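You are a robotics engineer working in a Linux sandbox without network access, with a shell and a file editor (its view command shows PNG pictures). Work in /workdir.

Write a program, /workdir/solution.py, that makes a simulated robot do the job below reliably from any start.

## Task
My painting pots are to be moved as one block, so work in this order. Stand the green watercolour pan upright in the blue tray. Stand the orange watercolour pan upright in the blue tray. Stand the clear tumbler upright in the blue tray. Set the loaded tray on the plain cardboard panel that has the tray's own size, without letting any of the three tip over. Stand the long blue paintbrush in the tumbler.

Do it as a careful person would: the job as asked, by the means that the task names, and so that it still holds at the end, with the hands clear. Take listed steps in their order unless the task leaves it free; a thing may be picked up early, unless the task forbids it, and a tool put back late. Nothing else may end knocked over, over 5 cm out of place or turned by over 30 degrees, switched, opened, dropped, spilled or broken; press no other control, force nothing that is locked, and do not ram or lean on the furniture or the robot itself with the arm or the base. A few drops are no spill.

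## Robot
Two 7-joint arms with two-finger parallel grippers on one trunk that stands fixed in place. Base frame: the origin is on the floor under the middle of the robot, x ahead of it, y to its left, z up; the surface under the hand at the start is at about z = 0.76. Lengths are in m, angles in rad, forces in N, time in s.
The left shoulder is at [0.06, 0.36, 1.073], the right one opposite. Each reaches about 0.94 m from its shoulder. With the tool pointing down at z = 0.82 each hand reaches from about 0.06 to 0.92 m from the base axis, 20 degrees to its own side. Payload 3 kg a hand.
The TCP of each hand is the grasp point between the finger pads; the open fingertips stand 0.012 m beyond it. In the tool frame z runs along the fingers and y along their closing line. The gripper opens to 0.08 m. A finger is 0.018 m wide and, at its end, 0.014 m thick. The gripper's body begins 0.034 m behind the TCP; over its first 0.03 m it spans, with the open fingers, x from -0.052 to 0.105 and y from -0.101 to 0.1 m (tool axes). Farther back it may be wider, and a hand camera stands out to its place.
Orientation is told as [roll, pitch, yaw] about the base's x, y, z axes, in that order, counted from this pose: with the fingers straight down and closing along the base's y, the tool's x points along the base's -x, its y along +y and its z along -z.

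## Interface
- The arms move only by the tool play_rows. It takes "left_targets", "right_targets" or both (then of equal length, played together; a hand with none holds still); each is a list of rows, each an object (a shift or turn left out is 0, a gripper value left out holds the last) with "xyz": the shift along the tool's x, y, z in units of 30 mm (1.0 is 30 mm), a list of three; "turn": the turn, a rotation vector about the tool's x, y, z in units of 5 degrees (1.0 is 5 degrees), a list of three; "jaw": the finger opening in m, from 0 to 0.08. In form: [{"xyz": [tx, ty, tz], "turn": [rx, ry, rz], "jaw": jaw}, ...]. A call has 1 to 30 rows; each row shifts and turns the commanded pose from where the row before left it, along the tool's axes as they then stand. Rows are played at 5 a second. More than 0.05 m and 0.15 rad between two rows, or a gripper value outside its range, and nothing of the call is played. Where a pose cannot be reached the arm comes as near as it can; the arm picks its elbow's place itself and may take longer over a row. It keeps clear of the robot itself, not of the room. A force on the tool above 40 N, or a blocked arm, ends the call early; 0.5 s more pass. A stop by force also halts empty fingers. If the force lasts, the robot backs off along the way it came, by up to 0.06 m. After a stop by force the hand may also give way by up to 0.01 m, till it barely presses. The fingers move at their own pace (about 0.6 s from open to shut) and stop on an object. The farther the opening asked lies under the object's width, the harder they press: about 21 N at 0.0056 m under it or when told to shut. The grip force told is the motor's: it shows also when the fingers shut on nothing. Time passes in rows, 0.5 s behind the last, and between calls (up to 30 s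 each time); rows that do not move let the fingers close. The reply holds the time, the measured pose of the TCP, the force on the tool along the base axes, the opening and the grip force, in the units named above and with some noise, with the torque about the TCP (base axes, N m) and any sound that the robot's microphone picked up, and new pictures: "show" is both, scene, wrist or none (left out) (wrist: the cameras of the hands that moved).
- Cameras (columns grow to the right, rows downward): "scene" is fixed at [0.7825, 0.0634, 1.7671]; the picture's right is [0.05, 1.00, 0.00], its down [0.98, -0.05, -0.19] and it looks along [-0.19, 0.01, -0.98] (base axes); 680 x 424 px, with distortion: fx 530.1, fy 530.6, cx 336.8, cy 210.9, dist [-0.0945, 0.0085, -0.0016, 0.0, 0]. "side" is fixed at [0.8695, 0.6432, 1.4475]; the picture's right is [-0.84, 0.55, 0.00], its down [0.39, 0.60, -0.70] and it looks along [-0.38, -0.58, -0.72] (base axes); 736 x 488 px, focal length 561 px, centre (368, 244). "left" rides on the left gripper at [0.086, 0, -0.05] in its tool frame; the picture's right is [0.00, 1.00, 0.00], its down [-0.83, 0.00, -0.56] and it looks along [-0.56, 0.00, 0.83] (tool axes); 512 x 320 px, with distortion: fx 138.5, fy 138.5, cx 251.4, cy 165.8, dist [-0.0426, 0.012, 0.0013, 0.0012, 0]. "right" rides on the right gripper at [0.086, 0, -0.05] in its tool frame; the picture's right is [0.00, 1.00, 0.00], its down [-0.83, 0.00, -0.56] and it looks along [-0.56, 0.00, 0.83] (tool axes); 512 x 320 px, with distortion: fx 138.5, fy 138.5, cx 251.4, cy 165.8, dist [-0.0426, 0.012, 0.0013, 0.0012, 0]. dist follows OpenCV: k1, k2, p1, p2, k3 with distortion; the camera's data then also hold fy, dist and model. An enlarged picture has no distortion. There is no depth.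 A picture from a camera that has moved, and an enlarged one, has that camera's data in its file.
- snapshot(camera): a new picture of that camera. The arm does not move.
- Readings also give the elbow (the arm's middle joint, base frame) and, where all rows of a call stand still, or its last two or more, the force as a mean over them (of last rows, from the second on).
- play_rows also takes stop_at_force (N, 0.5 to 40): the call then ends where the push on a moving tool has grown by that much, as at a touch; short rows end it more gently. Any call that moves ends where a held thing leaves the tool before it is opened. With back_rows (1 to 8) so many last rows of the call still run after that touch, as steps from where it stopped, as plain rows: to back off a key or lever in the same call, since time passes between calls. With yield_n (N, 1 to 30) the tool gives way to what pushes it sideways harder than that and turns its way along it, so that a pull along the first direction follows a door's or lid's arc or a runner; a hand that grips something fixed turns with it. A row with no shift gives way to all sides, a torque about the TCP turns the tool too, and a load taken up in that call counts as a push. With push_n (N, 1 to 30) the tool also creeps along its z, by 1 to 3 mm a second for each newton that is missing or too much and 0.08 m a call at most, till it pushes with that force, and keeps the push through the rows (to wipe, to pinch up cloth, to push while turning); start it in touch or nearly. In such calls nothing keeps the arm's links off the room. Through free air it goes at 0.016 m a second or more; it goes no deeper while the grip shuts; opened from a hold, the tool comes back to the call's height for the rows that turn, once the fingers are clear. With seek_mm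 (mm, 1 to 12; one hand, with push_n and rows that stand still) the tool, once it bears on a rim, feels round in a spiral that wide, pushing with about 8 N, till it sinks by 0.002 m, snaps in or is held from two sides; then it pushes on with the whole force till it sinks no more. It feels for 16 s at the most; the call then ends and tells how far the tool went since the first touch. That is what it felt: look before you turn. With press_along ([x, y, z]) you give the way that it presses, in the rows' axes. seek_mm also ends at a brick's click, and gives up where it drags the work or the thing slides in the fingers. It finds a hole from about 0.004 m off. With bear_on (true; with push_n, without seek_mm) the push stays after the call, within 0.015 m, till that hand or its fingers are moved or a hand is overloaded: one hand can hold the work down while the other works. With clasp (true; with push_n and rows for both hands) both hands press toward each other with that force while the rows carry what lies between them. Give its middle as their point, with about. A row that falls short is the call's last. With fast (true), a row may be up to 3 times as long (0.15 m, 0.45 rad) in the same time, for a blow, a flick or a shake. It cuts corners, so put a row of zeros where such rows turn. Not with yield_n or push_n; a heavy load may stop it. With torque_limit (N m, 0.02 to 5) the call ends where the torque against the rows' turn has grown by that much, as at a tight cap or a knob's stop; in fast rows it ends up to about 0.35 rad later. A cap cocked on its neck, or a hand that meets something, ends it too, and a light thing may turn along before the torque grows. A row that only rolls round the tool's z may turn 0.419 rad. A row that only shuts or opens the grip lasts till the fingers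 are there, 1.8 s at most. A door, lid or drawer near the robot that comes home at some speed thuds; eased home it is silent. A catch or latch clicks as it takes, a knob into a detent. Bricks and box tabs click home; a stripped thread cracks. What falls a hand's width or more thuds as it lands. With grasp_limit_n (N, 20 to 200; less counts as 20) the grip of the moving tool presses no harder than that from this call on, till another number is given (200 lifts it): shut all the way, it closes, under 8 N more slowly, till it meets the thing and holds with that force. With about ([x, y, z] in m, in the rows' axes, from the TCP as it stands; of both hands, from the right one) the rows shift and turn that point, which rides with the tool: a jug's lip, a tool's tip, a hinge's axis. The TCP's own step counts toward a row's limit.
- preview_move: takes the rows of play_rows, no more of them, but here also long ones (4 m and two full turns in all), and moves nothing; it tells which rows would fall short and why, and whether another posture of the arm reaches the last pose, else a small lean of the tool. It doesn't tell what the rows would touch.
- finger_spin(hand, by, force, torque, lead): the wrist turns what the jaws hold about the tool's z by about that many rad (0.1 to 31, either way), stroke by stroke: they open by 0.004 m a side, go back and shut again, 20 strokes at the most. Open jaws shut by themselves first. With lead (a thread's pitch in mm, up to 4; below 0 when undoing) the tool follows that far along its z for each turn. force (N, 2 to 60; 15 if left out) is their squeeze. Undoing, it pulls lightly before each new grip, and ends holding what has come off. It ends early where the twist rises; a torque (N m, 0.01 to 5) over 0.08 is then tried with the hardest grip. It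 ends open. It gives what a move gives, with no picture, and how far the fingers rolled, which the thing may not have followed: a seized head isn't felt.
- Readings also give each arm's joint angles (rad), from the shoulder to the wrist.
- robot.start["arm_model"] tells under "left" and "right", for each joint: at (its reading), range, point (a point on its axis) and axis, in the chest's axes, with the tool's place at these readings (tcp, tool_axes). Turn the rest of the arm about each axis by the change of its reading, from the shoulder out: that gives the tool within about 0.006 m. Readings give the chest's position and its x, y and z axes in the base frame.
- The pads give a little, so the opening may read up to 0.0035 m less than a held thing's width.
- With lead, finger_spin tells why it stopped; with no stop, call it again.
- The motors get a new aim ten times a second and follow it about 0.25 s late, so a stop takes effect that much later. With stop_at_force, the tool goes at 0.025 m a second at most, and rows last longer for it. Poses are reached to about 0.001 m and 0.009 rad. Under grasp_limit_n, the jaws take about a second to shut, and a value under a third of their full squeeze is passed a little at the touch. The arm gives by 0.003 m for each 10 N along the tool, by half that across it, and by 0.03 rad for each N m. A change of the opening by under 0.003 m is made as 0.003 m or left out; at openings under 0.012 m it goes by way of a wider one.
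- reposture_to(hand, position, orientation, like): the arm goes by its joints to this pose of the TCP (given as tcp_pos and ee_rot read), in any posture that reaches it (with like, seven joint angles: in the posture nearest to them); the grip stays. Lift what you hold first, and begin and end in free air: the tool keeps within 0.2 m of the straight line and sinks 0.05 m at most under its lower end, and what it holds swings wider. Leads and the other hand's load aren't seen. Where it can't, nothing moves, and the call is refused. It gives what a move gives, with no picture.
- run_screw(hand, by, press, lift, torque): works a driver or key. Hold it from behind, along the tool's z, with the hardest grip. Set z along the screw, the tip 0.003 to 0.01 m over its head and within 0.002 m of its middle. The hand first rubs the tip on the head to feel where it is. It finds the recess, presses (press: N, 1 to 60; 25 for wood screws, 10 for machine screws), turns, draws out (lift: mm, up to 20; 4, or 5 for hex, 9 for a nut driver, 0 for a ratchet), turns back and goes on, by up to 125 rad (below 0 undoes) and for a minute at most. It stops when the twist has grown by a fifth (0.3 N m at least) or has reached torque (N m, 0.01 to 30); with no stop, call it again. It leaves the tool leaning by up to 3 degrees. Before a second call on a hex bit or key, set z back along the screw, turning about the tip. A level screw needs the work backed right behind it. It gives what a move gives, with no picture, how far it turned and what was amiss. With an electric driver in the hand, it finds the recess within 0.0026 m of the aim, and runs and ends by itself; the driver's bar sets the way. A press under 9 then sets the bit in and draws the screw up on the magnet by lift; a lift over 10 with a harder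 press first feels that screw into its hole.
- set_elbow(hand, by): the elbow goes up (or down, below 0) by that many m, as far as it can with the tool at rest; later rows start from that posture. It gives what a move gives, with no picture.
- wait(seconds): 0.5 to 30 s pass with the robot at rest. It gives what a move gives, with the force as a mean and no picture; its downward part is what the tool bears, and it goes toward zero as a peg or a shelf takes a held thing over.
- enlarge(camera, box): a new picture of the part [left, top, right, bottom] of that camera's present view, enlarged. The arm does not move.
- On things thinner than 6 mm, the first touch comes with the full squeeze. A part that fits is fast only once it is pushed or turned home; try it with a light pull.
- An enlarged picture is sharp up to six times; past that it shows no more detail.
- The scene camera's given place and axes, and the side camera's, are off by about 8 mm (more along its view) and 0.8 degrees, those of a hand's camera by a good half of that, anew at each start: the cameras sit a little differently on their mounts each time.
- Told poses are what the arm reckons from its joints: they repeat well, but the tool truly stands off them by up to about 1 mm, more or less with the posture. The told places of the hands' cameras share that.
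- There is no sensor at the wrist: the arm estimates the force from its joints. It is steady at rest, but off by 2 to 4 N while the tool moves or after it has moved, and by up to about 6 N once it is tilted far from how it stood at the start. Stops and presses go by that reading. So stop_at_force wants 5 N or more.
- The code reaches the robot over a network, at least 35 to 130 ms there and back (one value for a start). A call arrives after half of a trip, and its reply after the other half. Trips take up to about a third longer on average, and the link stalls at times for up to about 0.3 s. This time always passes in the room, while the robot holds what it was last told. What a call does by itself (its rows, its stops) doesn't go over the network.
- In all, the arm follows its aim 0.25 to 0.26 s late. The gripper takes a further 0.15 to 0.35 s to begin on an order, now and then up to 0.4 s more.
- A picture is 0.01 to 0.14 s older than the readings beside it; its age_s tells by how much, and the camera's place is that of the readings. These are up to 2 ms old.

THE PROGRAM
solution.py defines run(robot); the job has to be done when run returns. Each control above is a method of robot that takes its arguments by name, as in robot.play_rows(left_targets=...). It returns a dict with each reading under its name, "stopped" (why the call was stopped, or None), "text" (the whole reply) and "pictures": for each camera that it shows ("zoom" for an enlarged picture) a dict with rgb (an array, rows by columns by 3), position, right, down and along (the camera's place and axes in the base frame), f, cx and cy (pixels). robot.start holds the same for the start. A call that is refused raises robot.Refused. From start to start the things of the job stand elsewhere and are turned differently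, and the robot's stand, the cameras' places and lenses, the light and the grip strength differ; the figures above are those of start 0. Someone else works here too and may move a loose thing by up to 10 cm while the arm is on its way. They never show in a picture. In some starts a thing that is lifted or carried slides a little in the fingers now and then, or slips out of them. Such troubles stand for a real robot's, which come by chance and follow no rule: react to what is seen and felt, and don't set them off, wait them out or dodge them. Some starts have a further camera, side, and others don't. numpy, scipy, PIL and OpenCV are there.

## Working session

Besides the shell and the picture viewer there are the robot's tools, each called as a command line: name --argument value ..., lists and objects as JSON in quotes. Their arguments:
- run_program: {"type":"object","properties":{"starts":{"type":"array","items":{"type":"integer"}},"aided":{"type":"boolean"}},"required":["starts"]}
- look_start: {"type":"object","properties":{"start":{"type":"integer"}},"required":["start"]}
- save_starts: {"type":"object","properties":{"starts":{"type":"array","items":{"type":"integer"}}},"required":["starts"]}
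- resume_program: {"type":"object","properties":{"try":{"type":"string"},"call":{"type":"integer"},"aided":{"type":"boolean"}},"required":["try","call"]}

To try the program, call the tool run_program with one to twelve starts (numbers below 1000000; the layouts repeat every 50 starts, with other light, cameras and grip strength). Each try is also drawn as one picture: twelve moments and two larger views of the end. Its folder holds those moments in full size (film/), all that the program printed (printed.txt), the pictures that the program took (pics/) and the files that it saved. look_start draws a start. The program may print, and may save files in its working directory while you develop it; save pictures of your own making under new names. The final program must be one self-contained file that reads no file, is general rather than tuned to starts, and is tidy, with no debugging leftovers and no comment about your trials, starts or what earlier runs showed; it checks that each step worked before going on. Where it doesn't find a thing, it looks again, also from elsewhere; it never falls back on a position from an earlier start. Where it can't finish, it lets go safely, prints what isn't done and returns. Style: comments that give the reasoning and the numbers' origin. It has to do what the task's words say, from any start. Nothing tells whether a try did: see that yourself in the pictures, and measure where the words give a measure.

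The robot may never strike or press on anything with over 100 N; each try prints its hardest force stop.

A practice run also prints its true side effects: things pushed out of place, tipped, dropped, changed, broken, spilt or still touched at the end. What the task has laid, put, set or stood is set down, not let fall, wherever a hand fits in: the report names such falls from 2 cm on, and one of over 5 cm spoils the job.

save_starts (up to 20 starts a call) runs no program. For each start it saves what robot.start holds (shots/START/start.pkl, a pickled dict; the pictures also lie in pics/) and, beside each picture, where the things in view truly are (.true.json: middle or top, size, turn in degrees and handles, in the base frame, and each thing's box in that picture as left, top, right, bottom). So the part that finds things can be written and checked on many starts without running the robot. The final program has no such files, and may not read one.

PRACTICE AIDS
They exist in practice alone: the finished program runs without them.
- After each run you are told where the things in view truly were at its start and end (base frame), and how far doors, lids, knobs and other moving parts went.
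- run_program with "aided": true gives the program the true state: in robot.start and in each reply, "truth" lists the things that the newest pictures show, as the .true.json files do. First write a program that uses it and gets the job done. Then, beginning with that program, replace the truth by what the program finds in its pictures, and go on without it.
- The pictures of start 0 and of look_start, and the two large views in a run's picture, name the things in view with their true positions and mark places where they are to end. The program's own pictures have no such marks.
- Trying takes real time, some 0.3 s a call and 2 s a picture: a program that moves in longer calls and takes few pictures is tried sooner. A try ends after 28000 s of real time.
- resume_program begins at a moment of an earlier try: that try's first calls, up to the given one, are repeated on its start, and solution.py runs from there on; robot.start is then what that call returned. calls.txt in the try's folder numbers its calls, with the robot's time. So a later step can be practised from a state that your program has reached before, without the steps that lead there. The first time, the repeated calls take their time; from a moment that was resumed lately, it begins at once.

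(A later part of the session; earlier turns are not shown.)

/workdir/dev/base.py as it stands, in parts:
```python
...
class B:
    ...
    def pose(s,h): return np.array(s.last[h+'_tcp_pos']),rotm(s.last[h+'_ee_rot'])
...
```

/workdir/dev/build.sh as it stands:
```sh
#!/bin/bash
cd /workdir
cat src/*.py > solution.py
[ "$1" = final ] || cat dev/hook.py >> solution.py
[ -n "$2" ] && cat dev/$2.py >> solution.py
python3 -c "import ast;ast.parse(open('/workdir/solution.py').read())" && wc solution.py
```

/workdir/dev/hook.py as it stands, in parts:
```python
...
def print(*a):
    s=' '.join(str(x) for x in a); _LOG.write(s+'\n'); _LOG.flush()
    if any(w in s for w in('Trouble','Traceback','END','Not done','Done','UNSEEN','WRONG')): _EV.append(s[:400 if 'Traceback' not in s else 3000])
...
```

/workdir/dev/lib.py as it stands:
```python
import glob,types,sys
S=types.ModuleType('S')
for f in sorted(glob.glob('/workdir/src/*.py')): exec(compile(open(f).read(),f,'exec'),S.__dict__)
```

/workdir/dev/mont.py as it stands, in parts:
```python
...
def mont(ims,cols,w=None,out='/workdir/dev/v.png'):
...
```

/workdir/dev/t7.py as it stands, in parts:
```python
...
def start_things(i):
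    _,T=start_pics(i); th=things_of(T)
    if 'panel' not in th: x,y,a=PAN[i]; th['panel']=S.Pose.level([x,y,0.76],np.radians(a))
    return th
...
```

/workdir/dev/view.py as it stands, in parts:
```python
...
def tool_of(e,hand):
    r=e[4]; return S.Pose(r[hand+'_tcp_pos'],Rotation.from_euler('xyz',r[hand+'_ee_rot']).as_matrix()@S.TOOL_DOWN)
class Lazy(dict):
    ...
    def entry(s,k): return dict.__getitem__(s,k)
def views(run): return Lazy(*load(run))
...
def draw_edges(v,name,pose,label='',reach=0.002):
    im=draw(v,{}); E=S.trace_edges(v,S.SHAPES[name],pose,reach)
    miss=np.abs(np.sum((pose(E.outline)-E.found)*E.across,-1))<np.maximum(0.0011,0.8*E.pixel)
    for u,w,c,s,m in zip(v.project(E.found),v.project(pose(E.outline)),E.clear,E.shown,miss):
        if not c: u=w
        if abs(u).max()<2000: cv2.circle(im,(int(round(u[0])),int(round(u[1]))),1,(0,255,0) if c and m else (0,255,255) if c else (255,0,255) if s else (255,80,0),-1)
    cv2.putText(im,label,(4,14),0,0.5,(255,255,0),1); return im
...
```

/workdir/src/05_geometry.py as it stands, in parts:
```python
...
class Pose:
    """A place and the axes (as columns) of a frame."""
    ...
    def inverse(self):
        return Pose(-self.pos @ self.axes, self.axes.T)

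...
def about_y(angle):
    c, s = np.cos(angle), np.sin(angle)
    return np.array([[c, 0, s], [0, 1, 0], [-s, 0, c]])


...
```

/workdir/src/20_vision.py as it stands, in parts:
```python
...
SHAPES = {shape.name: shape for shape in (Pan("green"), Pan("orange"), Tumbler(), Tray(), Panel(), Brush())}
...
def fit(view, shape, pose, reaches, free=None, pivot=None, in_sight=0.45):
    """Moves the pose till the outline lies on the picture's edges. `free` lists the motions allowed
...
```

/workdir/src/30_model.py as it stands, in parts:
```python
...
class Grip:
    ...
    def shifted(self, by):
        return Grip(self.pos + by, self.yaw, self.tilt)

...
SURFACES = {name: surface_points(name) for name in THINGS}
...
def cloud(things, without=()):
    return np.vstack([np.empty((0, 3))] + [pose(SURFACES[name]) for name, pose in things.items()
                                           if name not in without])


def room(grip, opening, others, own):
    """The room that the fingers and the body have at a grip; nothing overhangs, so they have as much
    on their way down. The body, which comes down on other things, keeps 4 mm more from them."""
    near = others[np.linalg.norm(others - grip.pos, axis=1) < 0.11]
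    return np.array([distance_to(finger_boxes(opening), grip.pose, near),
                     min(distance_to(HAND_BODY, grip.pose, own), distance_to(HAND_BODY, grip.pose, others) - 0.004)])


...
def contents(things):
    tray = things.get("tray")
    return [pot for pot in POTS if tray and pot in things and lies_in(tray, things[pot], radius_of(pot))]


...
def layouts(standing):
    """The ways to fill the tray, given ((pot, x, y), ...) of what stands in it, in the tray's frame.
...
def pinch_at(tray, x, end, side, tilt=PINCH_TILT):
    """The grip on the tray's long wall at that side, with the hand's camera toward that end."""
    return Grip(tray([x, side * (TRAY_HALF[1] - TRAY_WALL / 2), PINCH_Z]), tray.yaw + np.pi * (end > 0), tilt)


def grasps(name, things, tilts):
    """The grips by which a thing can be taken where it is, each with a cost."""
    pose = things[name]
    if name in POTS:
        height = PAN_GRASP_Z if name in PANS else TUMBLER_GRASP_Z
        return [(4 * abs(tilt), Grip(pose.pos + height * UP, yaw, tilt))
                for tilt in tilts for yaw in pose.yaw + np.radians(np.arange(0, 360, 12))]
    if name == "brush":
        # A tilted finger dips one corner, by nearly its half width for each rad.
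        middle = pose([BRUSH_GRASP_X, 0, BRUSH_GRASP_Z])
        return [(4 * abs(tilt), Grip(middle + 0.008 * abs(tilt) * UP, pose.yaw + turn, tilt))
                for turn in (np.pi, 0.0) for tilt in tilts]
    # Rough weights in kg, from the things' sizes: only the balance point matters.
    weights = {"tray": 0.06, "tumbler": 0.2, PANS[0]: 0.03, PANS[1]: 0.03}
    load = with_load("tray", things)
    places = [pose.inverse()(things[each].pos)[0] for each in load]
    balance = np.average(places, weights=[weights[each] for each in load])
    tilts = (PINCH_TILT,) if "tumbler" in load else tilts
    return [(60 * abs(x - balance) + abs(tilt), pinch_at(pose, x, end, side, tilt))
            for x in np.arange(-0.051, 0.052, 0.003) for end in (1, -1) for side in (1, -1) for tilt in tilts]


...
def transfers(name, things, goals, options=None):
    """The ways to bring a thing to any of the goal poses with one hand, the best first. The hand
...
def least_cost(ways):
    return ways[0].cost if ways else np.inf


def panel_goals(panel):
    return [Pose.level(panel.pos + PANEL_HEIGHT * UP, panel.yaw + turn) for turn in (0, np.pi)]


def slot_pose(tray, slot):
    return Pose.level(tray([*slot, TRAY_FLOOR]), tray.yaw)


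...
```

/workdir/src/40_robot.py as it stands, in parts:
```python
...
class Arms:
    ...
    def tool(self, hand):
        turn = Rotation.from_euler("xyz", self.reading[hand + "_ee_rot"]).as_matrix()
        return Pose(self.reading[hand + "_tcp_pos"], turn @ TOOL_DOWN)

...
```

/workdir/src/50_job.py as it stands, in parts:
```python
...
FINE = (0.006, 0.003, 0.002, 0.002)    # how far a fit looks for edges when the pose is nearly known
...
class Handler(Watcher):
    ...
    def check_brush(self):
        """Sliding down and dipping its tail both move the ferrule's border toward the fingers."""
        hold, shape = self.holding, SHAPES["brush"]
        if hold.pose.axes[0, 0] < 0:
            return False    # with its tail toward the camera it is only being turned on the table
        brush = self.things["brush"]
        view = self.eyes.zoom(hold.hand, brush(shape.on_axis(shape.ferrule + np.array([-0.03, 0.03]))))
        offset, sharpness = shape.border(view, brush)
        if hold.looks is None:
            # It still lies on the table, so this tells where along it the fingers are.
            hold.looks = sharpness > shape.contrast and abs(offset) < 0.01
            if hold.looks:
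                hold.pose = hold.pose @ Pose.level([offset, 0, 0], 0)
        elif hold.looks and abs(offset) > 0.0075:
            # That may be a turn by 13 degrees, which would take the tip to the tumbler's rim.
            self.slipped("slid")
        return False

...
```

```bash
cd /workdir; cat > dev/t30.py <<'E'
import sys; sys.path.insert(0,'dev')
from t7 import *
for i in map(int,sys.argv[1:]):
    th=start_things(i); tray=th['tray']; res={}
    for cost,slots,pinch in S.layouts(()):
        loaded=dict(th,**{p:S.slot_pose(tray,slots[p]) for p in S.POTS})
        st=[S.least_cost(S.transfers('tray',loaded,S.panel_goals(th['panel']),[(0.0,S.pinch_at(tray,*pinch))]))]
        state=th
        for p in S.POTS:
            if sum(st)<np.inf: st.append(S.least_cost(S.transfers(p,state,[loaded[p]]))); state=dict(state,**{p:loaded[p]})
        kind='beside' if abs(pinch[0])>0.03 else 'main'
        if kind not in res or cost+sum(st)<res[kind][0]: res[kind]=(cost+sum(st),cost,st)
    print(i,*[f"{k} {v[0]:.1f} = {v[1]:.1f}+{np.round(v[2],1)}" for k,v in res.items()],sep=' | ',flush=True)
E
python dev/t30.py $(seq 0 14) > /tmp/a.txt & python dev/t30.py $(seq 15 29) > /tmp/b.txt; wait; cat /tmp/a.txt /tmp/b.txt
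```

```text
0 | main 8.7 = 0.0+[5.6 1.  1.1 1.1] | beside 11.4 = 3.4+[2.5 0.  2.1 3.4]
1 | main 9.5 = 0.0+[3.8 1.  1.4 3.4] | beside 11.5 = 3.4+[5.1 1.  1.3 0.7]
2 | main 5.5 = 0.0+[2.5 0.7 2.3 0. ] | beside 8.3 = 3.4+[2.  0.7 2.3 0. ]
3 | main 6.1 = 0.0+[3.6 0.  2.5 0. ] | beside 9.0 = 3.4+[3.2 0.1 2.3 0. ]
4 | main 4.8 = 0.0+[2.6 1.2 1.  0. ] | beside 7.7 = 3.4+[2.1 1.2 1.  0. ]
5 | main 9.4 = 0.0+[3.2 0.  1.6 4.6] | beside 12.1 = 3.4+[3.1 0.  1.6 3.9]
6 | main 6.0 = 0.0+[3.  0.5 2.5 0. ] | beside 8.8 = 3.4+[2.5 1.5 1.4 0. ]
7 | main 6.8 = 0.0+[3.1 0.9 2.8 0. ] | beside 11.2 = 3.4+[4.1 0.7 3.1 0. ]
8 | main 5.0 = 0.0+[2.8 0.  2.2 0. ] | beside 9.1 = 3.4+[3.5 0.3 2.  0. ]
9 | main 9.0 = 0.0+[3.8 0.7 1.  3.5] | beside 11.9 = 3.4+[3.3 0.7 1.  3.4]
10 | main 4.2 = 0.0+[2.4 1.  0.8 0. ] | beside 7.2 = 3.4+[1.9 0.1 1.8 0. ]
11 | main 7.5 = 0.0+[4.  1.6 1.8 0. ] | beside 11.3 = 3.4+[4.1 1.7 2.2 0. ]
12 | main 5.4 = 0.0+[3.5 0.  1.8 0. ] | beside 9.6 = 3.4+[4.3 0.  1.8 0. ]
13 | main 7.6 = 0.0+[4.2 0.7 1.9 0.9] | beside 9.1 = 3.4+[2.2 0.7 1.9 0.9]
14 | main 4.9 = 0.0+[2.7 0.8 1.4 0. ] | beside 7.9 = 3.4+[2.3 0.8 1.4 0. ]
15 | main 6.3 = 0.0+[2.7 2.8 0.  0.7] | beside 8.7 = 3.4+[2.6 0.7 1.  0.9]
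16 | main 4.6 = 0.0+[2.5 1.1 1.  0. ] | beside 7.7 = 3.4+[2.  1.1 1.2 0. ]
17 | main 6.4 = 0.0+[3.8 0.  1.9 0.6] | beside 8.4 = 3.4+[3.  0.  1.9 0.1]
18 | main 4.4 = 0.0+[2.5 0.1 1.9 0. ] | beside 8.0 = 3.4+[2.6 0.1 1.9 0. ]
19 | main 8.4 = 0.0+[3.5 1.  0.5 3.4] | beside 11.1 = 3.4+[2.7 0.1 1.5 3.4]
20 | main 7.5 = 0.0+[3.6 1.3 2.6 0. ] | beside 11.0 = 3.4+[3.8 0.9 2.9 0. ]
21 | main 9.3 = 0.0+[3.8 0.  1.3 4.2] | beside 12.6 = 3.4+[3.7 0.  1.3 4.3]
22 | main 4.5 = 0.0+[2.6 0.7 1.2 0. ] | beside 7.4 = 3.4+[2.1 0.7 1.2 0. ]
23 | main 5.1 = 0.0+[2.4 0.7 1.9 0. ] | beside 8.0 = 3.4+[2.  0.7 1.9 0. ]
24 | main 4.8 = 0.0+[2.4 0.8 1.1 0.5] | beside 10.6 = 3.4+[1.9 0.8 1.1 3.4]
25 | main 7.4 = 0.0+[4.7 0.1 1.9 0.7] | beside 10.4 = 3.4+[4.6 0.1 1.9 0.4]
26 | main 4.6 = 0.0+[3.2 1.4 0.  0. ] | beside 9.2 = 3.4+[4.3 1.5 0.  0. ]
27 | main 6.4 = 0.0+[4.3 0.  1.2 0.9] | beside inf = 3.4+[inf]
28 | main inf = 0.0+[inf] | beside 10.1 = 3.4+[4.8 0.8 1.1 0. ]
29 | main 6.0 = 0.0+[2.8 0.7 2.4 0. ] | beside 9.2 = 3.4+[2.7 0.4 2.6 0. ]
```

```bash
cd /workdir; cat > dev/t31.py <<'E'
import sys,glob,os; sys.path.insert(0,'/workdir/dev')
from view import *
for d in sorted(sum((glob.glob('/workdir/runs/'+p) for p in sys.argv[1:]),[])):
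    run=os.path.basename(d); V=views(run); prev=None
    for n in list(V.keys()):
        e=V.entry(n); h=e[5].get('holding')
        if h and h[0]=='tray':
            th={k:S.Pose(*p) for k,p in prev[5]['things'].items()}
            if len(S.contents(th))<3: prev=e; continue
            ways=S.transfers('tray',th,S.panel_goals(th['panel'])); tr=th['tray']; tx=tr.inverse()(th['tumbler'].pos)[0]
            out={}
            for w in ways:
                dx=abs(tr.inverse()(w.pick.pos)[0]-tx); k='far' if dx>0.065 else 'near'
                if k not in out:
                    r=S.room(w.pick,0.014,S.cloud(th,['tray']),tr(S.SURFACES['tray']))
                    out[k]=f"{k} {w.cost:.1f} room {np.round(r*1000,1)}"
            print(run[-3:],*out.values(),sep=' | '); break
        prev=e
E
sed -i 's/return \[(60 \* abs(x - balance)/return [(100 * abs(x - balance)/' src/30_model.py; python dev/t31.py '021*' > /tmp/a.txt & python dev/t31.py '023*' > /tmp/b.txt; wait; cat /tmp/a.txt /tmp/b.txt
```

```text
125 | near 9.2 room [6.4 1.3]
150 | near 7.1 room [6.8 1.8] | far 7.6 room [ 5.8 15.7]
157 | near 7.3 room [6.  1.4]
159 | near 7.4 room [6.8 1.7]
161 | near 8.4 room [6.6 1.4]
162 | near 7.3 room [6.4 1.6] | far 9.9 room [ 7.4 16. ]
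164 | near 6.9 room [6.4 1.5] | far 7.2 room [ 6.6 15.7]
166 | near 6.2 room [6.4 1.6]
168 | near 6.4 room [5.9 1.6] | far 7.1 room [ 7.3 16. ]
169 | near 7.3 room [6.5 1.6]
170 | near 8.0 room [7.3 1.4] | far 10.5 room [ 7.5 16. ]
171 | near 7.5 room [5.9 1.7] | far 9.2 room [ 6.8 16. ]
202 | near 6.6 room [6.7 1.6] | far 11.5 room [1.  3.5]
203 | near 8.0 room [6.5 1.3] | far 9.8 room [ 5.8 15.7]
204 | near 6.6 room [6.7 1.7]
205 | near 7.6 room [6.1 1.3] | far 9.6 room [ 6.4 15.7]
206 | near 6.7 room [6.5 1.7]
207 | near 7.1 room [7.2 1.7]
209 | near 8.1 room [6.4 1.4]
219 | near 7.7 room [6.  1.6]
221 | near 7.1 room [6.3 1.8] | far 9.0 room [ 7.6 15.7]
223 | near 6.9 room [5.9 1.3] | far 7.0 room [ 6.  15.7]
228 | far 10.1 room [ 7.5 16.9]
250 | far 7.7 room [ 7.9 16. ] | near 8.1 room [6.1 1.3]
```

```bash
cd /workdir; python - <<'E'
def rep(p,pairs):
    s=open(p).read()
    for a,b in pairs:
        assert s.count(a)==1,(p,a)
        s=s.replace(a,b)
    open(p,'w').write(s)
rep('src/30_model.py',[
('''    return [(100 * abs(x - balance)''','''    # The load's twist about the pinch makes a weak grip creep, so it counts for more than a tight fit.
    return [(130 * abs(x - balance)'''),
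])
rep('src/50_job.py',[
('''        elif hold.looks and abs(offset) > 0.0075:
            # That may be a turn by 13 degrees, which would take the tip to the tumbler's rim.
''','''        elif hold.looks and not -0.0035 < offset < 0.007:
            # A dip by 8 degrees moves it 3.5 mm, and the tip 18 mm toward the tumbler's rim. The other
            # way it also moves as the brush creeps along itself, which does no harm.
'''),
])
E
dev/build.sh dev
```

```text
 1935 11993 99005 solution.py
```

run_program --starts '[208,210,211,212,213,214,215,216,217,218,220,273]' --aided true

```text
start 208: the program ran to its end; ended at 239 s after 156 calls; force stops 0; side effects: none; picture: runs/024_start208/film.png
truly, at the start (base frame, m): green watercolour pan middle [0.69, 0.189, 0.769], turned -177.0 degrees; parts tray top [0.597, 0.068, 0.764], turned 75.0 degrees; orange watercolour pan middle [0.572, 0.366, 0.769], turned 3.0 degrees; tumbler middle [0.678, -0.098, 0.802], turned -100.0 degrees; parts tray middle [0.597, 0.068, 0.775], turned 75.0 degrees; cardboard panel top [0.56, -0.518, 0.763], turned -26.0 degrees; art brush middle [0.5, 0.0, 0.765], turned -90.0 degrees; water glass top [0.678, -0.098, 0.772], turned -100.0 degrees; cardboard cash card middle [0.75, 0.235, 0.761], turned -95.0 degrees; cardboard trimming middle [0.728, -0.07, 0.761], turned -82.0 degrees; cardboard cash card middle [0.765, 0.125, 0.761], turned -82.0 degrees; short craft stick middle [0.805, -0.265, 0.761], turned 0.0 degrees; cardboard strip middle [0.755, 0.34, 0.761], turned -2.0 degrees; short bamboo peg middle [0.8, -0.295, 0.762], turned -8.0 degrees; glue rod middle [0.777, -0.345, 0.763], turned -92.0 degrees; springy stick end middle [0.819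, -0.265, 0.761], turned to -0.0 degrees (shut 0.0, open 12.0)
truly, at the end (base frame, m): green watercolour pan middle [0.601, -0.533, 0.776], turned 84.0 degrees; parts tray top [0.56, -0.518, 0.767], turned -26.0 degrees; orange watercolour pan middle [0.554, -0.54, 0.776], turned -96.0 degrees; tumbler middle [0.533, -0.491, 0.809], turned 162.0 degrees; parts tray middle [0.56, -0.518, 0.778], turned -26.0 degrees; cardboard panel top [0.56, -0.518, 0.763], turned -26.0 degrees; art brush middle [0.53, -0.53, 0.873], turned -93.0 degrees; water glass top [0.533, -0.491, 0.779], turned 162.0 degrees; cardboard panel middle [0.56, -0.518, 0.761], turned -26.0 degrees
truly, parts that move: springy stick end turns from 0 (shut) to 12 (open) degrees: -0 at the start, -0 to -0 on the way, -0 at the end; front note roller turns from 0 (shut) to 360 (open) degrees: 0 at the start, 0 to 0 on the way, 0 at the end; confirm push button slides from 0 (shut) to 2 (open) mm: -0 at the start, -0 to -0 on the way, -0 at the end; glue gun trigger slides from 0 (shut) to 9 (open) mm: -0 at the start, -0 to -0 on the way, -0 at the end
Done.
END calls 156 pics 67 clock 239.1 cpu 30

start 210: the program ran to its end; ended at 238 s after 147 calls; force stops 0; side effects: none; picture: runs/024_start210/film.png
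truly, at the start (base frame, m): green watercolour pan middle [0.667, 0.186, 0.769], turned 171.0 degrees; parts tray top [0.644, -0.009, 0.764], turned -78.0 degrees; orange watercolour pan middle [0.58, 0.23, 0.769], turned -90.0 degrees; tumbler middle [0.726, -0.155, 0.802], turned -103.0 degrees; parts tray middle [0.644, -0.009, 0.775], turned -78.0 degrees; cardboard panel top [0.595, -0.451, 0.763], turned 111.0 degrees; art brush middle [0.628, 0.118, 0.765], turned 13.0 degrees; water glass top [0.726, -0.155, 0.772], turned -103.0 degrees; cardboard panel middle [0.595, -0.451, 0.761], turned 111.0 degrees; cardboard cash card middle [0.8, 0.235, 0.761], turned -95.0 degrees; cardboard cash card middle [0.815, 0.125, 0.761], turned -82.0 degrees; cardboard trimming middle [0.785, 0.005, 0.761], turned -102.0 degrees; cardboard strip middle [0.805, 0.34, 0.761], turned -2.0 degrees; cardboard trimming middle [0.82, 0.035, 0.761], turned -55.0 degrees; glue rod middle [0.827, -0.345, 0.763], turned -92.0 degrees; short craft stick middle [0.855, -0.265, 0.761], turned 0.0 degrees
truly, at the end (base frame, m): green watercolour pan middle [0.608, -0.498, 0.776], turned 174.0 degrees; parts tray top [0.595, -0.452, 0.767], turned -69.0 degrees; orange watercolour pan middle [0.619, -0.45, 0.776], turned -87.0 degrees; tumbler middle [0.572, -0.421, 0.809], turned -100.0 degrees; parts tray middle [0.595, -0.452, 0.778], turned -69.0 degrees; cardboard panel top [0.595, -0.451, 0.763], turned 111.0 degrees; art brush middle [0.566, -0.459, 0.873], turned -100.0 degrees; water glass top [0.572, -0.421, 0.779], turned -100.0 degrees; cardboard panel middle [0.595, -0.451, 0.761], turned 111.0 degrees
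truly, parts that move: front note roller turns from 0 (shut) to 360 (open) degrees: 0 at the start, 0 to 0 on the way, 0 at the end; springy stick end turns from 0 (shut) to 12 (open) degrees: -0 at the start, -0 to -0 on the way, -0 at the end; glue gun switch slides from 0 (shut) to 7 (open) mm: -0 at the start, -0 to -0 on the way, -0 at the end
Done.
END calls 147 pics 65 clock 237.9 cpu 29

start 211: the program ran to its end; ended at 313 s after 197 calls; force stops 0; side effects: water glass broken; water glass was dropped, not set down; tumbler was let fall 6084 cm into its place; picture: runs/024_start211/film.png
truly, at the start (base frame, m): green watercolour pan middle [0.533, 0.369, 0.769], turned -86.0 degrees; parts tray top [0.603, 0.115, 0.764], turned -173.0 degrees; orange watercolour pan middle [0.58, 0.253, 0.769], turned -88.0 degrees; tumbler middle [0.482, -0.135, 0.802], turned 137.0 degrees; parts tray middle [0.603, 0.115, 0.775], turned -173.0 degrees; cardboard panel top [0.594, -0.411, 0.763], turned -22.0 degrees; art brush middle [0.568, -0.037, 0.765], turned 11.0 degrees; water glass top [0.482, -0.135, 0.772], turned 137.0 degrees; cardboard cash card middle [0.75, 0.285, 0.761], turned -95.0 degrees; short craft stick middle [0.805, -0.215, 0.761], turned 0.0 degrees; short bamboo peg middle [0.8, -0.245, 0.762], turned -8.0 degrees; springy stick end middle [0.819, -0.215, 0.761], turned to -0.0 degrees (shut 0.0, open 12.0); cardboard strip middle [0.755, 0.39, 0.761], turned -2.0 degrees; cardboard trimming middle [0.728, -0.02, 0.761], turned -82.0 degrees; glue rod middle [0.777, -0.295, 0.763], turned -92.0 degrees; cardboard cash card middle [0.765, 0.175, 0.761], turned -82.0 degrees
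truly, at the end (base frame, m): green watercolour pan middle [0.649, 0.117, 0.773], turned -98.0 degrees; parts tray top [0.603, 0.115, 0.764], turned -173.0 degrees; orange watercolour pan middle [0.606, 0.135, 0.773], turned -92.0 degrees; tumbler middle [8.304, -1.058, -60.042], turned -28.0 degrees; parts tray middle [0.603, 0.115, 0.775], turned -173.0 degrees; cardboard panel top [0.594, -0.411, 0.763], turned -22.0 degrees; art brush middle [0.568, -0.037, 0.765], turned 11.0 degrees; cardboard panel middle [0.594, -0.411, 0.761], turned -22.0 degrees
truly, parts that move: springy stick end turns from 0 (shut) to 12 (open) degrees: -0 at the start, -0 to -0 on the way, -0 at the end; front note roller turns from 0 (shut) to 360 (open) degrees: 0 at the start, 0 to 0 on the way, 0 at the end; confirm push button slides from 0 (shut) to 2 (open) mm: -0 at the start, -0 to -0 on the way, -0 at the end; note flap turns from 0 (shut) to 140 (open) degrees: -0 at the start, -0 to -0 on the way, -0 at the end; glue gun trigger slides from 0 (shut) to 9 (open) mm: -0 at the start, -0 to -0 on the way, -0 at the end
Trouble: the tumbler has left the fingers
Trouble: the tumbler has slid far
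Trouble: the tumbler is nowhere to be seen
Trouble: the tumbler is nowhere to be seen
Not done: finding the tumbler, standing the tumbler in the tray, setting the tray on the panel, standing the b
END calls 197 pics 92 clock 313.2 cpu 42

start 212: the program ran to its end; ended at 311 s after 191 calls; force stops 0; side effects: none; picture: runs/024_start212/film.png
truly, at the start (base frame, m): green watercolour pan middle [0.688, 0.344, 0.769], turned 90.0 degrees; parts tray top [0.676, 0.084, 0.764], turned 1.0 degrees; orange watercolour pan middle [0.593, 0.376, 0.769], turned 83.0 degrees; tumbler middle [0.62, -0.147, 0.802], turned -53.0 degrees; parts tray middle [0.676, 0.084, 0.775], turned 1.0 degrees; cardboard panel top [0.708, -0.469, 0.763], turned -136.0 degrees; art brush middle [0.567, 0.071, 0.765], turned 94.0 degrees; water glass top [0.62, -0.147, 0.772], turned -53.0 degrees
truly, at the end (base frame, m): green watercolour pan middle [0.742, -0.44, 0.776], turned -39.0 degrees; parts tray top [0.707, -0.469, 0.767], turned -136.0 degrees; orange watercolour pan middle [0.695, -0.449, 0.776], turned -54.0 degrees; tumbler middle [0.69, -0.504, 0.809], turned 170.0 degrees; parts tray middle [0.707, -0.469, 0.778], turned -136.0 degrees; cardboard panel top [0.708, -0.469, 0.763], turned -136.0 degrees; art brush middle [0.701, -0.467, 0.873], turned 73.0 degrees; water glass top [0.69, -0.504, 0.779], turned 170.0 degrees; cardboard panel middle [0.708, -0.469, 0.761], turned -136.0 degrees
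truly, parts that move: springy stick end turns from 0 (shut) to 12 (open) degrees: -0 at the start, -0 to -0 on the way, -0 at the end; confirm push button slides from 0 (shut) to 2 (open) mm: -0 at the start, -0 to -0 on the way, -0 at the end; front note roller turns from 0 (shut) to 360 (open) degrees: 0 at the start, 0 to 0 on the way, 0 at the end; glue gun switch slides from 0 (shut) to 7 (open) mm: -0 at the start, -0 to -0 on the way, -0 at the end
Trouble: the green pan has left the fingers
Done.
END calls 191 pics 78 clock 311.2 cpu 41

start 213: the program ran to its end; ended at 280 s after 174 calls; force stops 0; side effects: none; picture: runs/024_start213/film.png
truly, at the start (base frame, m): green watercolour pan middle [0.607, 0.322, 0.769], turned -82.0 degrees; parts tray top [0.652, 0.134, 0.764], turned 177.0 degrees; orange watercolour pan middle [0.553, 0.253, 0.769], turned 1.0 degrees; tumbler middle [0.647, -0.213, 0.802], turned -54.0 degrees; parts tray middle [0.652, 0.134, 0.775], turned 177.0 degrees; cardboard panel top [0.508, -0.358, 0.763], turned -85.0 degrees; art brush middle [0.557, -0.093, 0.765], turned -101.0 degrees; water glass top [0.647, -0.213, 0.772], turned -54.0 degrees; glue rod middle [0.777, -0.295, 0.763], turned -92.0 degrees; glue rod middle [0.779, -0.32, 0.763], turned -89.0 degrees; short craft stick middle [0.805, -0.215, 0.761], turned 0.0 degrees; short bamboo peg middle [0.8, -0.245, 0.762], turned -8.0 degrees; cardboard panel middle [0.508, -0.358, 0.761], turned -85.0 degrees; springy stick end middle [0.819, -0.215, 0.761], turned to -0.0 degrees (shut 0.0, open 12.0); glue rod middle [0.877, -0.416, 0.844], turned 86.0 degrees; sanding block middle [0.745, -0.47, 0.775], turned -88.0 degrees
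truly, at the end (base frame, m): green watercolour pan middle [0.527, -0.349, 0.776], turned -154.0 degrees; parts tray top [0.508, -0.358, 0.767], turned 95.0 degrees; orange watercolour pan middle [0.499, -0.312, 0.776], turned -84.0 degrees; tumbler middle [0.501, -0.397, 0.809], turned -139.0 degrees; parts tray middle [0.508, -0.358, 0.778], turned 95.0 degrees; cardboard panel top [0.508, -0.358, 0.763], turned -85.0 degrees; art brush middle [0.491, -0.433, 0.873], turned -106.0 degrees; water glass top [0.501, -0.397, 0.779], turned -139.0 degrees; cardboard panel middle [0.508, -0.358, 0.761], turned -85.0 degrees
truly, parts that move: springy stick end turns from 0 (shut) to 12 (open) degrees: -0 at the start, -0 to -0 on the way, -0 at the end; confirm push button slides from 0 (shut) to 2 (open) mm: -0 at the start, -0 to -0 on the way, -0 at the end; front note roller turns from 0 (shut) to 360 (open) degrees: 0 at the start, 0 to 0 on the way, 0 at the end; glue gun trigger slides from 0 (shut) to 9 (open) mm: -0 at the start, -0 to -0 on the way, -0 at the end
Trouble: the green pan has left the fingers
Trouble: the orange pan has slid far
Done.
END calls 174 pics 76 clock 279.8 cpu 45

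start 214: the program ran to its end; ended at 251 s after 150 calls; force stops 0; side effects: none; picture: runs/024_start214/film.png
truly, at the start (base frame, m): green watercolour pan middle [0.598, 0.29, 0.769], turned -90.0 degrees; parts tray top [0.611, 0.109, 0.764], turned 123.0 degrees; orange watercolour pan middle [0.639, 0.381, 0.769], turned 178.0 degrees; tumbler middle [0.653, -0.042, 0.802], turned 108.0 degrees; parts tray middle [0.611, 0.109, 0.775], turned 123.0 degrees; cardboard panel top [0.534, -0.215, 0.763], turned -133.0 degrees; art brush middle [0.477, 0.178, 0.765], turned 89.0 degrees; water glass top [0.653, -0.042, 0.772], turned 108.0 degrees; cardboard panel middle [0.534, -0.215, 0.761], turned -133.0 degrees; cardboard strip middle [0.755, 0.39, 0.761], turned -2.0 degrees; cardboard cash card middle [0.75, 0.285, 0.761], turned -95.0 degrees; cardboard trimming middle [0.728, -0.02, 0.761], turned -82.0 degrees; card banknote middle [0.755, 0.505, 0.76], turned -86.0 degrees; cardboard cash card middle [0.765, 0.175, 0.761], turned -82.0 degrees; cardboard trimming middle [0.735, 0.055, 0.761], turned -102.0 degrees; front note roller middle [0.894, 0.355, 0.792], turned to 0.0 degrees (shut 0.0, open 360.0)
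truly, at the end (base frame, m): green watercolour pan middle [0.5, -0.249, 0.776], turned -163.0 degrees; parts tray top [0.534, -0.216, 0.767], turned 47.0 degrees; orange watercolour pan middle [0.547, -0.236, 0.776], turned 105.0 degrees; tumbler middle [0.55, -0.18, 0.809], turned 35.0 degrees; parts tray middle [0.534, -0.216, 0.778], turned 47.0 degrees; cardboard panel top [0.534, -0.215, 0.763], turned -133.0 degrees; art brush middle [0.582, -0.158, 0.873], turned 34.0 degrees; water glass top [0.55, -0.18, 0.779], turned 35.0 degrees; cardboard panel middle [0.534, -0.215, 0.761], turned -133.0 degrees
truly, parts that move: front note roller turns from 0 (shut) to 360 (open) degrees: 0 at the start, 0 to 0 on the way, 0 at the end; note flap turns from 0 (shut) to 140 (open) degrees: -0 at the start, -0 to -0 on the way, -0 at the end; confirm push button slides from 0 (shut) to 2 (open) mm: -0 at the start, -0 to -0 on the way, -0 at the end; springy stick end turns from 0 (shut) to 12 (open) degrees: -0 at the start, -0 to -0 on the way, -0 at the end
Done.
END calls 150 pics 65 clock 251.3 cpu 35

start 215: the program ran to its end; ended at 252 s after 163 calls; force stops 0; side effects: none; picture: runs/024_start215/film.png
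truly, at the start (base frame, m): green watercolour pan middle [0.6, 0.419, 0.769], turned -96.0 degrees; parts tray top [0.74, 0.05, 0.764], turned 0.0 degrees; orange watercolour pan middle [0.701, 0.208, 0.769], turned 2.0 degrees; tumbler middle [0.687, -0.075, 0.802], turned -119.0 degrees; parts tray middle [0.74, 0.05, 0.775], turned 0.0 degrees; cardboard panel top [0.676, -0.262, 0.763], turned -59.0 degrees; art brush middle [0.593, -0.038, 0.765], turned 104.0 degrees; water glass top [0.687, -0.075, 0.772], turned -119.0 degrees; cardboard panel middle [0.676, -0.262, 0.761], turned -59.0 degrees; cardboard trimming middle [0.828, -0.07, 0.761], turned -82.0 degrees; cardboard strip middle [0.855, 0.34, 0.761], turned -2.0 degrees; card banknote middle [0.855, 0.455, 0.76], turned -86.0 degrees; cardboard cash card middle [0.85, 0.235, 0.761], turned -95.0 degrees; cardboard trimming middle [0.835, 0.005, 0.761], turned -102.0 degrees; short craft stick middle [0.905, -0.265, 0.761], turned 0.0 degrees; short bamboo peg middle [0.9, -0.295, 0.762], turned -8.0 degrees
truly, at the end (base frame, m): green watercolour pan middle [0.656, -0.222, 0.776], turned -155.0 degrees; parts tray top [0.675, -0.263, 0.767], turned -59.0 degrees; orange watercolour pan middle [0.654, -0.268, 0.776], turned -54.0 degrees; tumbler middle [0.705, -0.288, 0.809], turned -177.0 degrees; parts tray middle [0.675, -0.263, 0.778], turned -59.0 degrees; cardboard panel top [0.676, -0.262, 0.763], turned -59.0 degrees; art brush middle [0.695, -0.251, 0.873], turned 106.0 degrees; water glass top [0.705, -0.288, 0.779], turned -177.0 degrees
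truly, parts that move: springy stick end turns from 0 (shut) to 12 (open) degrees: -0 at the start, -0 to -0 on the way, -0 at the end
Done.
END calls 163 pics 76 clock 251.6 cpu 42

start 216: the program ran to its end; ended at 285 s after 173 calls; force stops 0; side effects: none; picture: runs/024_start216/film.png
truly, at the start (base frame, m): green watercolour pan middle [0.564, 0.292, 0.769], turned 175.0 degrees; parts tray top [0.698, 0.066, 0.764], turned 109.0 degrees; orange watercolour pan middle [0.666, 0.189, 0.769], turned 96.0 degrees; tumbler middle [0.573, -0.17, 0.802], turned 51.0 degrees; parts tray middle [0.698, 0.066, 0.775], turned 109.0 degrees; cardboard panel top [0.615, -0.436, 0.763], turned 82.0 degrees; art brush middle [0.583, 0.007, 0.765], turned 84.0 degrees; water glass top [0.573, -0.17, 0.772], turned 51.0 degrees; cardboard cash card middle [0.8, 0.235, 0.761], turned -95.0 degrees; cardboard strip middle [0.805, 0.34, 0.761], turned -2.0 degrees; cardboard trimming middle [0.778, -0.07, 0.761], turned -82.0 degrees; cardboard panel middle [0.615, -0.436, 0.761], turned 82.0 degrees; cardboard cash card middle [0.815, 0.125, 0.761], turned -82.0 degrees; short craft stick middle [0.855, -0.265, 0.761], turned 0.0 degrees; card banknote middle [0.805, 0.455, 0.76], turned -86.0 degrees; cardboard trimming middle [0.785, 0.005, 0.761], turned -102.0 degrees
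truly, at the end (base frame, m): green watercolour pan middle [0.637, -0.446, 0.776], turned 150.0 degrees; parts tray top [0.615, -0.436, 0.767], turned 82.0 degrees; orange watercolour pan middle [0.606, -0.482, 0.776], turned 71.0 degrees; tumbler middle [0.61, -0.399, 0.809], turned 26.0 degrees; parts tray middle [0.615, -0.436, 0.778], turned 82.0 degrees; cardboard panel top [0.615, -0.436, 0.763], turned 82.0 degrees; art brush middle [0.603, -0.361, 0.872], turned 103.0 degrees; water glass top [0.61, -0.399, 0.779], turned 26.0 degrees; cardboard panel middle [0.615, -0.436, 0.761], turned 82.0 degrees
truly, parts that move: front note roller turns from 0 (shut) to 360 (open) degrees: 0 at the start, 0 to 0 on the way, 0 at the end; confirm push button slides from 0 (shut) to 2 (open) mm: -0 at the start, -0 to -0 on the way, -0 at the end; springy stick end turns from 0 (shut) to 12 (open) degrees: -0 at the start, -0 to -0 on the way, -0 at the end; glue gun switch slides from 0 (shut) to 7 (open) mm: -0 at the start, -0 to -0 on the way, -0 at the end; glue gun trigger slides from 0 (shut) to 9 (open) mm: -0 at the start, -0 to -0 on the way, -0 at the end
      [158] UNSEEN SLIDE brush [0.2 2.4 0.1] tilt 56
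      [160] UNSEEN SLIDE brush [0.5 1.4 0.1] tilt 55
      [164] UNSEEN SLIDE brush [-0.   1.   0.6] tilt 11
      [167] UNSEEN SLIDE brush [0.8 0.6 0.9] tilt 11
Done.
END calls 173 pics 73 clock 284.5 cpu 41

start 217: the program ran to its end; ended at 266 s after 173 calls; force stops 0; side effects: none; picture: runs/024_start217/film.png
truly, at the start (base frame, m): green watercolour pan middle [0.714, 0.358, 0.769], turned 169.0 degrees; parts tray top [0.648, 0.1, 0.764], turned 91.0 degrees; orange watercolour pan middle [0.58, 0.28, 0.769], turned -90.0 degrees; tumbler middle [0.662, -0.18, 0.802], turned 37.0 degrees; parts tray middle [0.648, 0.1, 0.775], turned 91.0 degrees; cardboard panel top [0.581, -0.321, 0.763], turned -173.0 degrees; art brush middle [0.529, 0.0, 0.765], turned -114.0 degrees; water glass top [0.662, -0.18, 0.772], turned 37.0 degrees; cardboard cash card middle [0.8, 0.285, 0.761], turned -95.0 degrees; cardboard strip middle [0.805, 0.39, 0.761], turned -2.0 degrees; cardboard panel middle [0.581, -0.321, 0.761], turned -173.0 degrees; cardboard cash card middle [0.815, 0.175, 0.761], turned -82.0 degrees; cardboard trimming middle [0.785, 0.055, 0.761], turned -102.0 degrees; card banknote middle [0.805, 0.505, 0.76], turned -86.0 degrees; cardboard trimming middle [0.82, 0.085, 0.761], turned -55.0 degrees; blank cardboard key middle [0.882, 0.148, 0.761], turned -98.0 degrees
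truly, at the end (base frame, m): green watercolour pan middle [0.628, -0.311, 0.776], turned -100.0 degrees; parts tray top [0.582, -0.321, 0.767], turned -173.0 degrees; orange watercolour pan middle [0.592, -0.339, 0.776], turned 1.0 degrees; tumbler middle [0.545, -0.313, 0.809], turned 132.0 degrees; parts tray middle [0.582, -0.321, 0.778], turned -173.0 degrees; cardboard panel top [0.581, -0.321, 0.763], turned -173.0 degrees; art brush middle [0.522, -0.343, 0.873], turned -125.0 degrees; water glass top [0.545, -0.313, 0.779], turned 132.0 degrees; cardboard panel middle [0.581, -0.321, 0.761], turned -173.0 degrees
truly, parts that move: front note roller turns from 0 (shut) to 360 (open) degrees: 0 at the start, 0 to 0 on the way, 0 at the end; springy stick end turns from 0 (shut) to 12 (open) degrees: -0 at the start, -0 to -0 on the way, -0 at the end; note flap turns from 0 (shut) to 140 (open) degrees: -0 at the start, -0 to -0 on the way, -0 at the end
Trouble: the tumbler has slid far
Done.
END calls 173 pics 77 clock 265.7 cpu 34

start 218: the program ran to its end; ended at 302 s after 182 calls; force stops 0; side effects: none; picture: runs/024_start218/film.png
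truly, at the start (base frame, m): green watercolour pan middle [0.666, 0.284, 0.769], turned -94.0 degrees; parts tray top [0.653, 0.052, 0.764], turned -76.0 degrees; orange watercolour pan middle [0.58, 0.252, 0.769], turned -6.0 degrees; tumbler middle [0.66, -0.095, 0.802], turned -32.0 degrees; parts tray middle [0.653, 0.052, 0.775], turned -76.0 degrees; cardboard panel top [0.613, -0.429, 0.763], turned -60.0 degrees; art brush middle [0.536, 0.004, 0.765], turned 107.0 degrees; water glass top [0.66, -0.095, 0.772], turned -32.0 degrees; short craft stick middle [0.855, -0.265, 0.761], turned 0.0 degrees; cardboard trimming middle [0.778, -0.07, 0.761], turned -82.0 degrees; short bamboo peg middle [0.85, -0.295, 0.762], turned -8.0 degrees; glue rod middle [0.827, -0.345, 0.763], turned -92.0 degrees; springy stick end middle [0.869, -0.265, 0.761], turned to -0.0 degrees (shut 0.0, open 12.0); cardboard panel middle [0.613, -0.429, 0.761], turned -60.0 degrees; glue rod middle [0.829, -0.37, 0.763], turned -89.0 degrees; confirm key middle [0.89, -0.121, 0.761], turned -61.0 degrees
truly, at the end (base frame, m): green watercolour pan middle [0.634, -0.472, 0.776], turned -82.0 degrees; parts tray top [0.613, -0.429, 0.767], turned -60.0 degrees; orange watercolour pan middle [0.634, -0.425, 0.776], turned 8.0 degrees; tumbler middle [0.584, -0.403, 0.809], turned -19.0 degrees; parts tray middle [0.613, -0.429, 0.778], turned -60.0 degrees; cardboard panel top [0.613, -0.429, 0.763], turned -60.0 degrees; art brush middle [0.565, -0.37, 0.873], turned 118.0 degrees; water glass top [0.584, -0.403, 0.779], turned -19.0 degrees; cardboard panel middle [0.613, -0.429, 0.761], turned -60.0 degrees
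truly, parts that move: springy stick end turns from 0 (shut) to 12 (open) degrees: -0 at the start, -0 to -0 on the way, -0 at the end; front note roller turns from 0 (shut) to 360 (open) degrees: 0 at the start, 0 to 0 on the way, 0 at the end; confirm push button slides from 0 (shut) to 2 (open) mm: -0 at the start, -0 to -0 on the way, -0 at the end; glue gun trigger slides from 0 (shut) to 9 (open) mm: -0 at the start, -0 to -0 on the way, -0 at the end
Done.
END calls 182 pics 76 clock 302.1 cpu 37

start 220: the program ran to its end; ended at 282 s after 154 calls; force stops 0; side effects: none; picture: runs/024_start220/film.png
truly, at the start (base frame, m): green watercolour pan middle [0.57, 0.491, 0.769], turned 8.0 degrees; parts tray top [0.636, 0.197, 0.764], turned -96.0 degrees; orange watercolour pan middle [0.507, 0.35, 0.769], turned 0.0 degrees; tumbler middle [0.62, -0.041, 0.802], turned -157.0 degrees; parts tray middle [0.636, 0.197, 0.775], turned -96.0 degrees; cardboard panel top [0.586, -0.232, 0.763], turned -24.0 degrees; art brush middle [0.49, -0.046, 0.765], turned 60.0 degrees; water glass top [0.62, -0.041, 0.772], turned -157.0 degrees; cardboard panel middle [0.586, -0.232, 0.761], turned -24.0 degrees; cardboard trimming middle [0.728, 0.03, 0.761], turned -82.0 degrees; cardboard trimming middle [0.735, 0.105, 0.761], turned -102.0 degrees; short craft stick middle [0.805, -0.165, 0.761], turned 0.0 degrees; glue rod middle [0.777, -0.245, 0.763], turned -92.0 degrees; short bamboo peg middle [0.8, -0.195, 0.762], turned -8.0 degrees; springy stick end middle [0.819, -0.165, 0.761], turned to -0.0 degrees (shut 0.0, open 12.0); glue rod middle [0.779, -0.27, 0.763], turned -89.0 degrees
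truly, at the end (base frame, m): green watercolour pan middle [0.542, -0.216, 0.776], turned -93.0 degrees; parts tray top [0.587, -0.232, 0.767], turned 156.0 degrees; orange watercolour pan middle [0.588, -0.211, 0.776], turned -105.0 degrees; tumbler middle [0.616, -0.258, 0.809], turned 95.0 degrees; parts tray middle [0.587, -0.232, 0.778], turned 156.0 degrees; cardboard panel top [0.586, -0.232, 0.763], turned -24.0 degrees; art brush middle [0.654, -0.265, 0.873], turned -13.0 degrees; water glass top [0.616, -0.258, 0.779], turned 95.0 degrees; cardboard panel middle [0.586, -0.232, 0.761], turned -24.0 degrees
truly, parts that move: springy stick end turns from 0 (shut) to 12 (open) degrees: -0 at the start, -0 to -0 on the way, -0 at the end
Done.
END calls 154 pics 67 clock 282.4 cpu 34

start 273: the program ran to its end; ended at 249 s after 163 calls; force stops 0; side effects: none; picture: runs/024_start273/film.png
truly, at the start (base frame, m): green watercolour pan middle [0.592, 0.476, 0.769], turned 2.0 degrees; parts tray top [0.594, -0.032, 0.764], turned 81.0 degrees; orange watercolour pan middle [0.581, 0.281, 0.769], turned -6.0 degrees; tumbler middle [0.649, -0.293, 0.802], turned 72.0 degrees; parts tray middle [0.594, -0.032, 0.775], turned 81.0 degrees; cardboard panel top [0.487, -0.376, 0.763], turned -92.0 degrees; art brush middle [0.488, -0.128, 0.765], turned -85.0 degrees; water glass top [0.649, -0.293, 0.772], turned 72.0 degrees; cardboard panel middle [0.487, -0.376, 0.761], turned -92.0 degrees; cardboard cash card middle [0.765, 0.175, 0.761], turned -82.0 degrees; cardboard trimming middle [0.735, 0.055, 0.761], turned -102.0 degrees; cardboard trimming middle [0.77, 0.085, 0.761], turned -55.0 degrees; cardboard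 cash card middle [0.75, 0.285, 0.761], turned -95.0 degrees; glue rod middle [0.777, -0.295, 0.763], turned -92.0 degrees; glue rod middle [0.779, -0.32, 0.763], turned -89.0 degrees; sanding block middle [0.745, -0.47, 0.775], turned -88.0 degrees
truly, at the end (base frame, m): green watercolour pan middle [0.493, -0.331, 0.776], turned 6.0 degrees; parts tray top [0.487, -0.376, 0.767], turned 87.0 degrees; orange watercolour pan middle [0.466, -0.369, 0.776], turned -2.0 degrees; tumbler middle [0.499, -0.413, 0.809], turned 76.0 degrees; parts tray middle [0.487, -0.376, 0.778], turned 87.0 degrees; cardboard panel top [0.487, -0.376, 0.763], turned -92.0 degrees; art brush middle [0.5, -0.451, 0.873], turned -90.0 degrees; water glass top [0.499, -0.413, 0.779], turned 76.0 degrees; cardboard panel middle [0.487, -0.376, 0.761], turned -92.0 degrees
truly, parts that move: confirm push button slides from 0 (shut) to 2 (open) mm: -0 at the start, -0 to -0 on the way, -0 at the end; springy stick end turns from 0 (shut) to 12 (open) degrees: -0 at the start, -0 to -0 on the way, -0 at the end; front note roller turns from 0 (shut) to 360 (open) degrees: 0 at the start, 0 to 0 on the way, 0 at the end
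Done.
END calls 163 pics 72 clock 248.6 cpu 28
```

```bash
cd /workdir; sed -n '/Now standing the tumbler/,$p' runs/024_start211/dev.txt | cut -c1-150 | head -50; grep -i "sound" runs/024_start211/dev.txt | head
```

```text
Now standing the tumbler in the tray
   [86] t=151.2 look left tumbler True err [-0.4  0.7]
      [93] held tumbler: centre in tool [-0.8 -0.6 24.4] yaw 137.0 tilt 0 z [0.76, 0.845]
      [94] t=159.7 STOPPED: stopped in row 5 (left hand): the held thing left the tool; the commanded pose is now the measured one {'left_tcp_pos': [0
Trouble: the tumbler has left the fingers
   [96] t=162.6 release 
Now finding the tumbler
      [99] truth tumbler: [0.482, -0.135, 0.802] 137.0 -> [0.478, -0.137, 0.802] 133.0 tilt 0
   [99] t=170.9 look right tumbler True err [-0.3 -0.3]
Now standing the tumbler in the tray
   [103] t=183.0 look left tumbler True err [0.7 0.1]
      [110] held tumbler: centre in tool [-0.5 -0.4 23.2] yaw 133.0 tilt 0 z [0.76, 0.845]
      [112] held tumbler: centre in tool [-0.6 -0.2 23.4] yaw 134.0 tilt 1 z [0.803, 0.889]
   [112] t=191.7 follow slid=False at [ 0.479 -0.137  0.869] gap 0.063
   [112] t=191.7 take tumbler left cost 0.0 yaw -3.15,0.00->-3.22,0.00 gap 0.063
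      [114] held tumbler: centre in tool [-1.2  0.4 23.3] yaw 131.0 tilt 0 z [0.802, 0.888]
   [114] t=194.3 follow slid=False at [0.533 0.005 0.868] gap 0.063
      [116] held tumbler: centre in tool [-0.5  0.3 24. ] yaw 129.0 tilt 1 z [0.803, 0.888]
Trouble: the tumbler has slid far
      [121] SOUND heard: crash
   [121] t=210.6 release 
Now finding the tumbler
      [125] truth tumbler: [0.567, 0.096, 0.845] 129.0 -> [8.304, -1.058, -60.042] -28.0 tilt 170
   [126] t=222.3 look right tumbler False 
   [130] t=230.8 look left tumbler False 
Trouble: the tumbler is nowhere to be seen
Now finding the tumbler
Trouble: the tumbler is nowhere to be seen
Not done: finding the tumbler, standing the tumbler in the tray, setting the tray on the panel, standing the brush in the tumbler
END calls 197 pics 92 clock 313.2 cpu 42
      [121] SOUND heard: crash
```

```bash
cd /workdir; sed -n 112,123p runs/024_start211/calls.txt; ls runs/024_start211/film; python - <<'E'
import sys; sys.path.insert(0,'dev')
from view import *
V=views('024_start211'); ims=[]
for k in (110,114,116):
    v,e=V[k]; pose=S.Pose(*e[5]['things']['tumbler']); tool=tool_of(e,'left'); free=[np.eye(6)[2],[0,0,0,*tool.axes[:,1]]]
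    print(k,e[4]['left_tcp_pos'],e[4]['left_finger_gap'],e[4]['left_grip_force'])
    ims.append(draw_edges(v,'tumbler',pose,str(k),0.003))
    if k==110: looks=S.fit(v,S.SHAPES['tumbler'],pose,(0.004,0.002,0.002),free+list(np.eye(6)[:2]),tool.pos); lp=tool.inverse()@looks.pose; print('looks',looks.share,(looks.pose.pos-pose.pos)*1000,np.degrees(looks.pose.tilt)); continue
    f=S.fit(v,S.SHAPES['tumbler'],tool@lp,S.FINE[1:],free,tool.pos); print('base',f.share)
    fs=[S.fit(v,S.SHAPES['tumbler'],(tool@S.Pose([0,0,0],S.about_y(t))@lp).shifted(-s*S.UP),S.FINE,free,tool.pos) for s in np.arange(0,0.031,0.006) for t in(-0.15,0,0.15)]
    b=max(fs,key=S.share_of); sl=tool.inverse()@b.pose@lp.inverse(); print('best',b.share,sl.pos*1000,np.degrees(sl.tilt))
    if k==116: ims.append(draw_edges(v,'tumbler',b.pose,'116 best'))
mont(ims,2,512)
E
```

```text
112 191.9 s enlarge
113 194.3 s play_rows
114 194.4 s enlarge
115 196.2 s play_rows
116 196.2 s enlarge
117 203.1 s play_rows
118 205.0 s play_rows
119 207.9 s play_rows
120 209.1 s play_rows
121 210.6 s play_rows
122 217.2 s play_rows
123 218.9 s play_rows
00_0s.png
01_22s.png
02_63s.png
03_82s.png
04_100s.png
05_121s.png
06_139s.png
07_168s.png
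08_203s.png
09_244s.png
10_275s.png
11_313s.png
110 [0.4786, -0.1373, 0.8262] 0.063 35.8
looks 0.65 [5.64 1.02 3.42] 0.39880908883598315
114 [0.5332, 0.0053, 0.8683] 0.063 35.8
base 0.7796610169491526
best 0.7966101694915254 [-0.49  0.    1.81] 3.3884656601860548
116 [0.5675, 0.0962, 0.869] 0.063 35.6
base 0.5254237288135594
best 0.847457627118644 [ 4.45  0.03 15.55] 27.503138570635134
```

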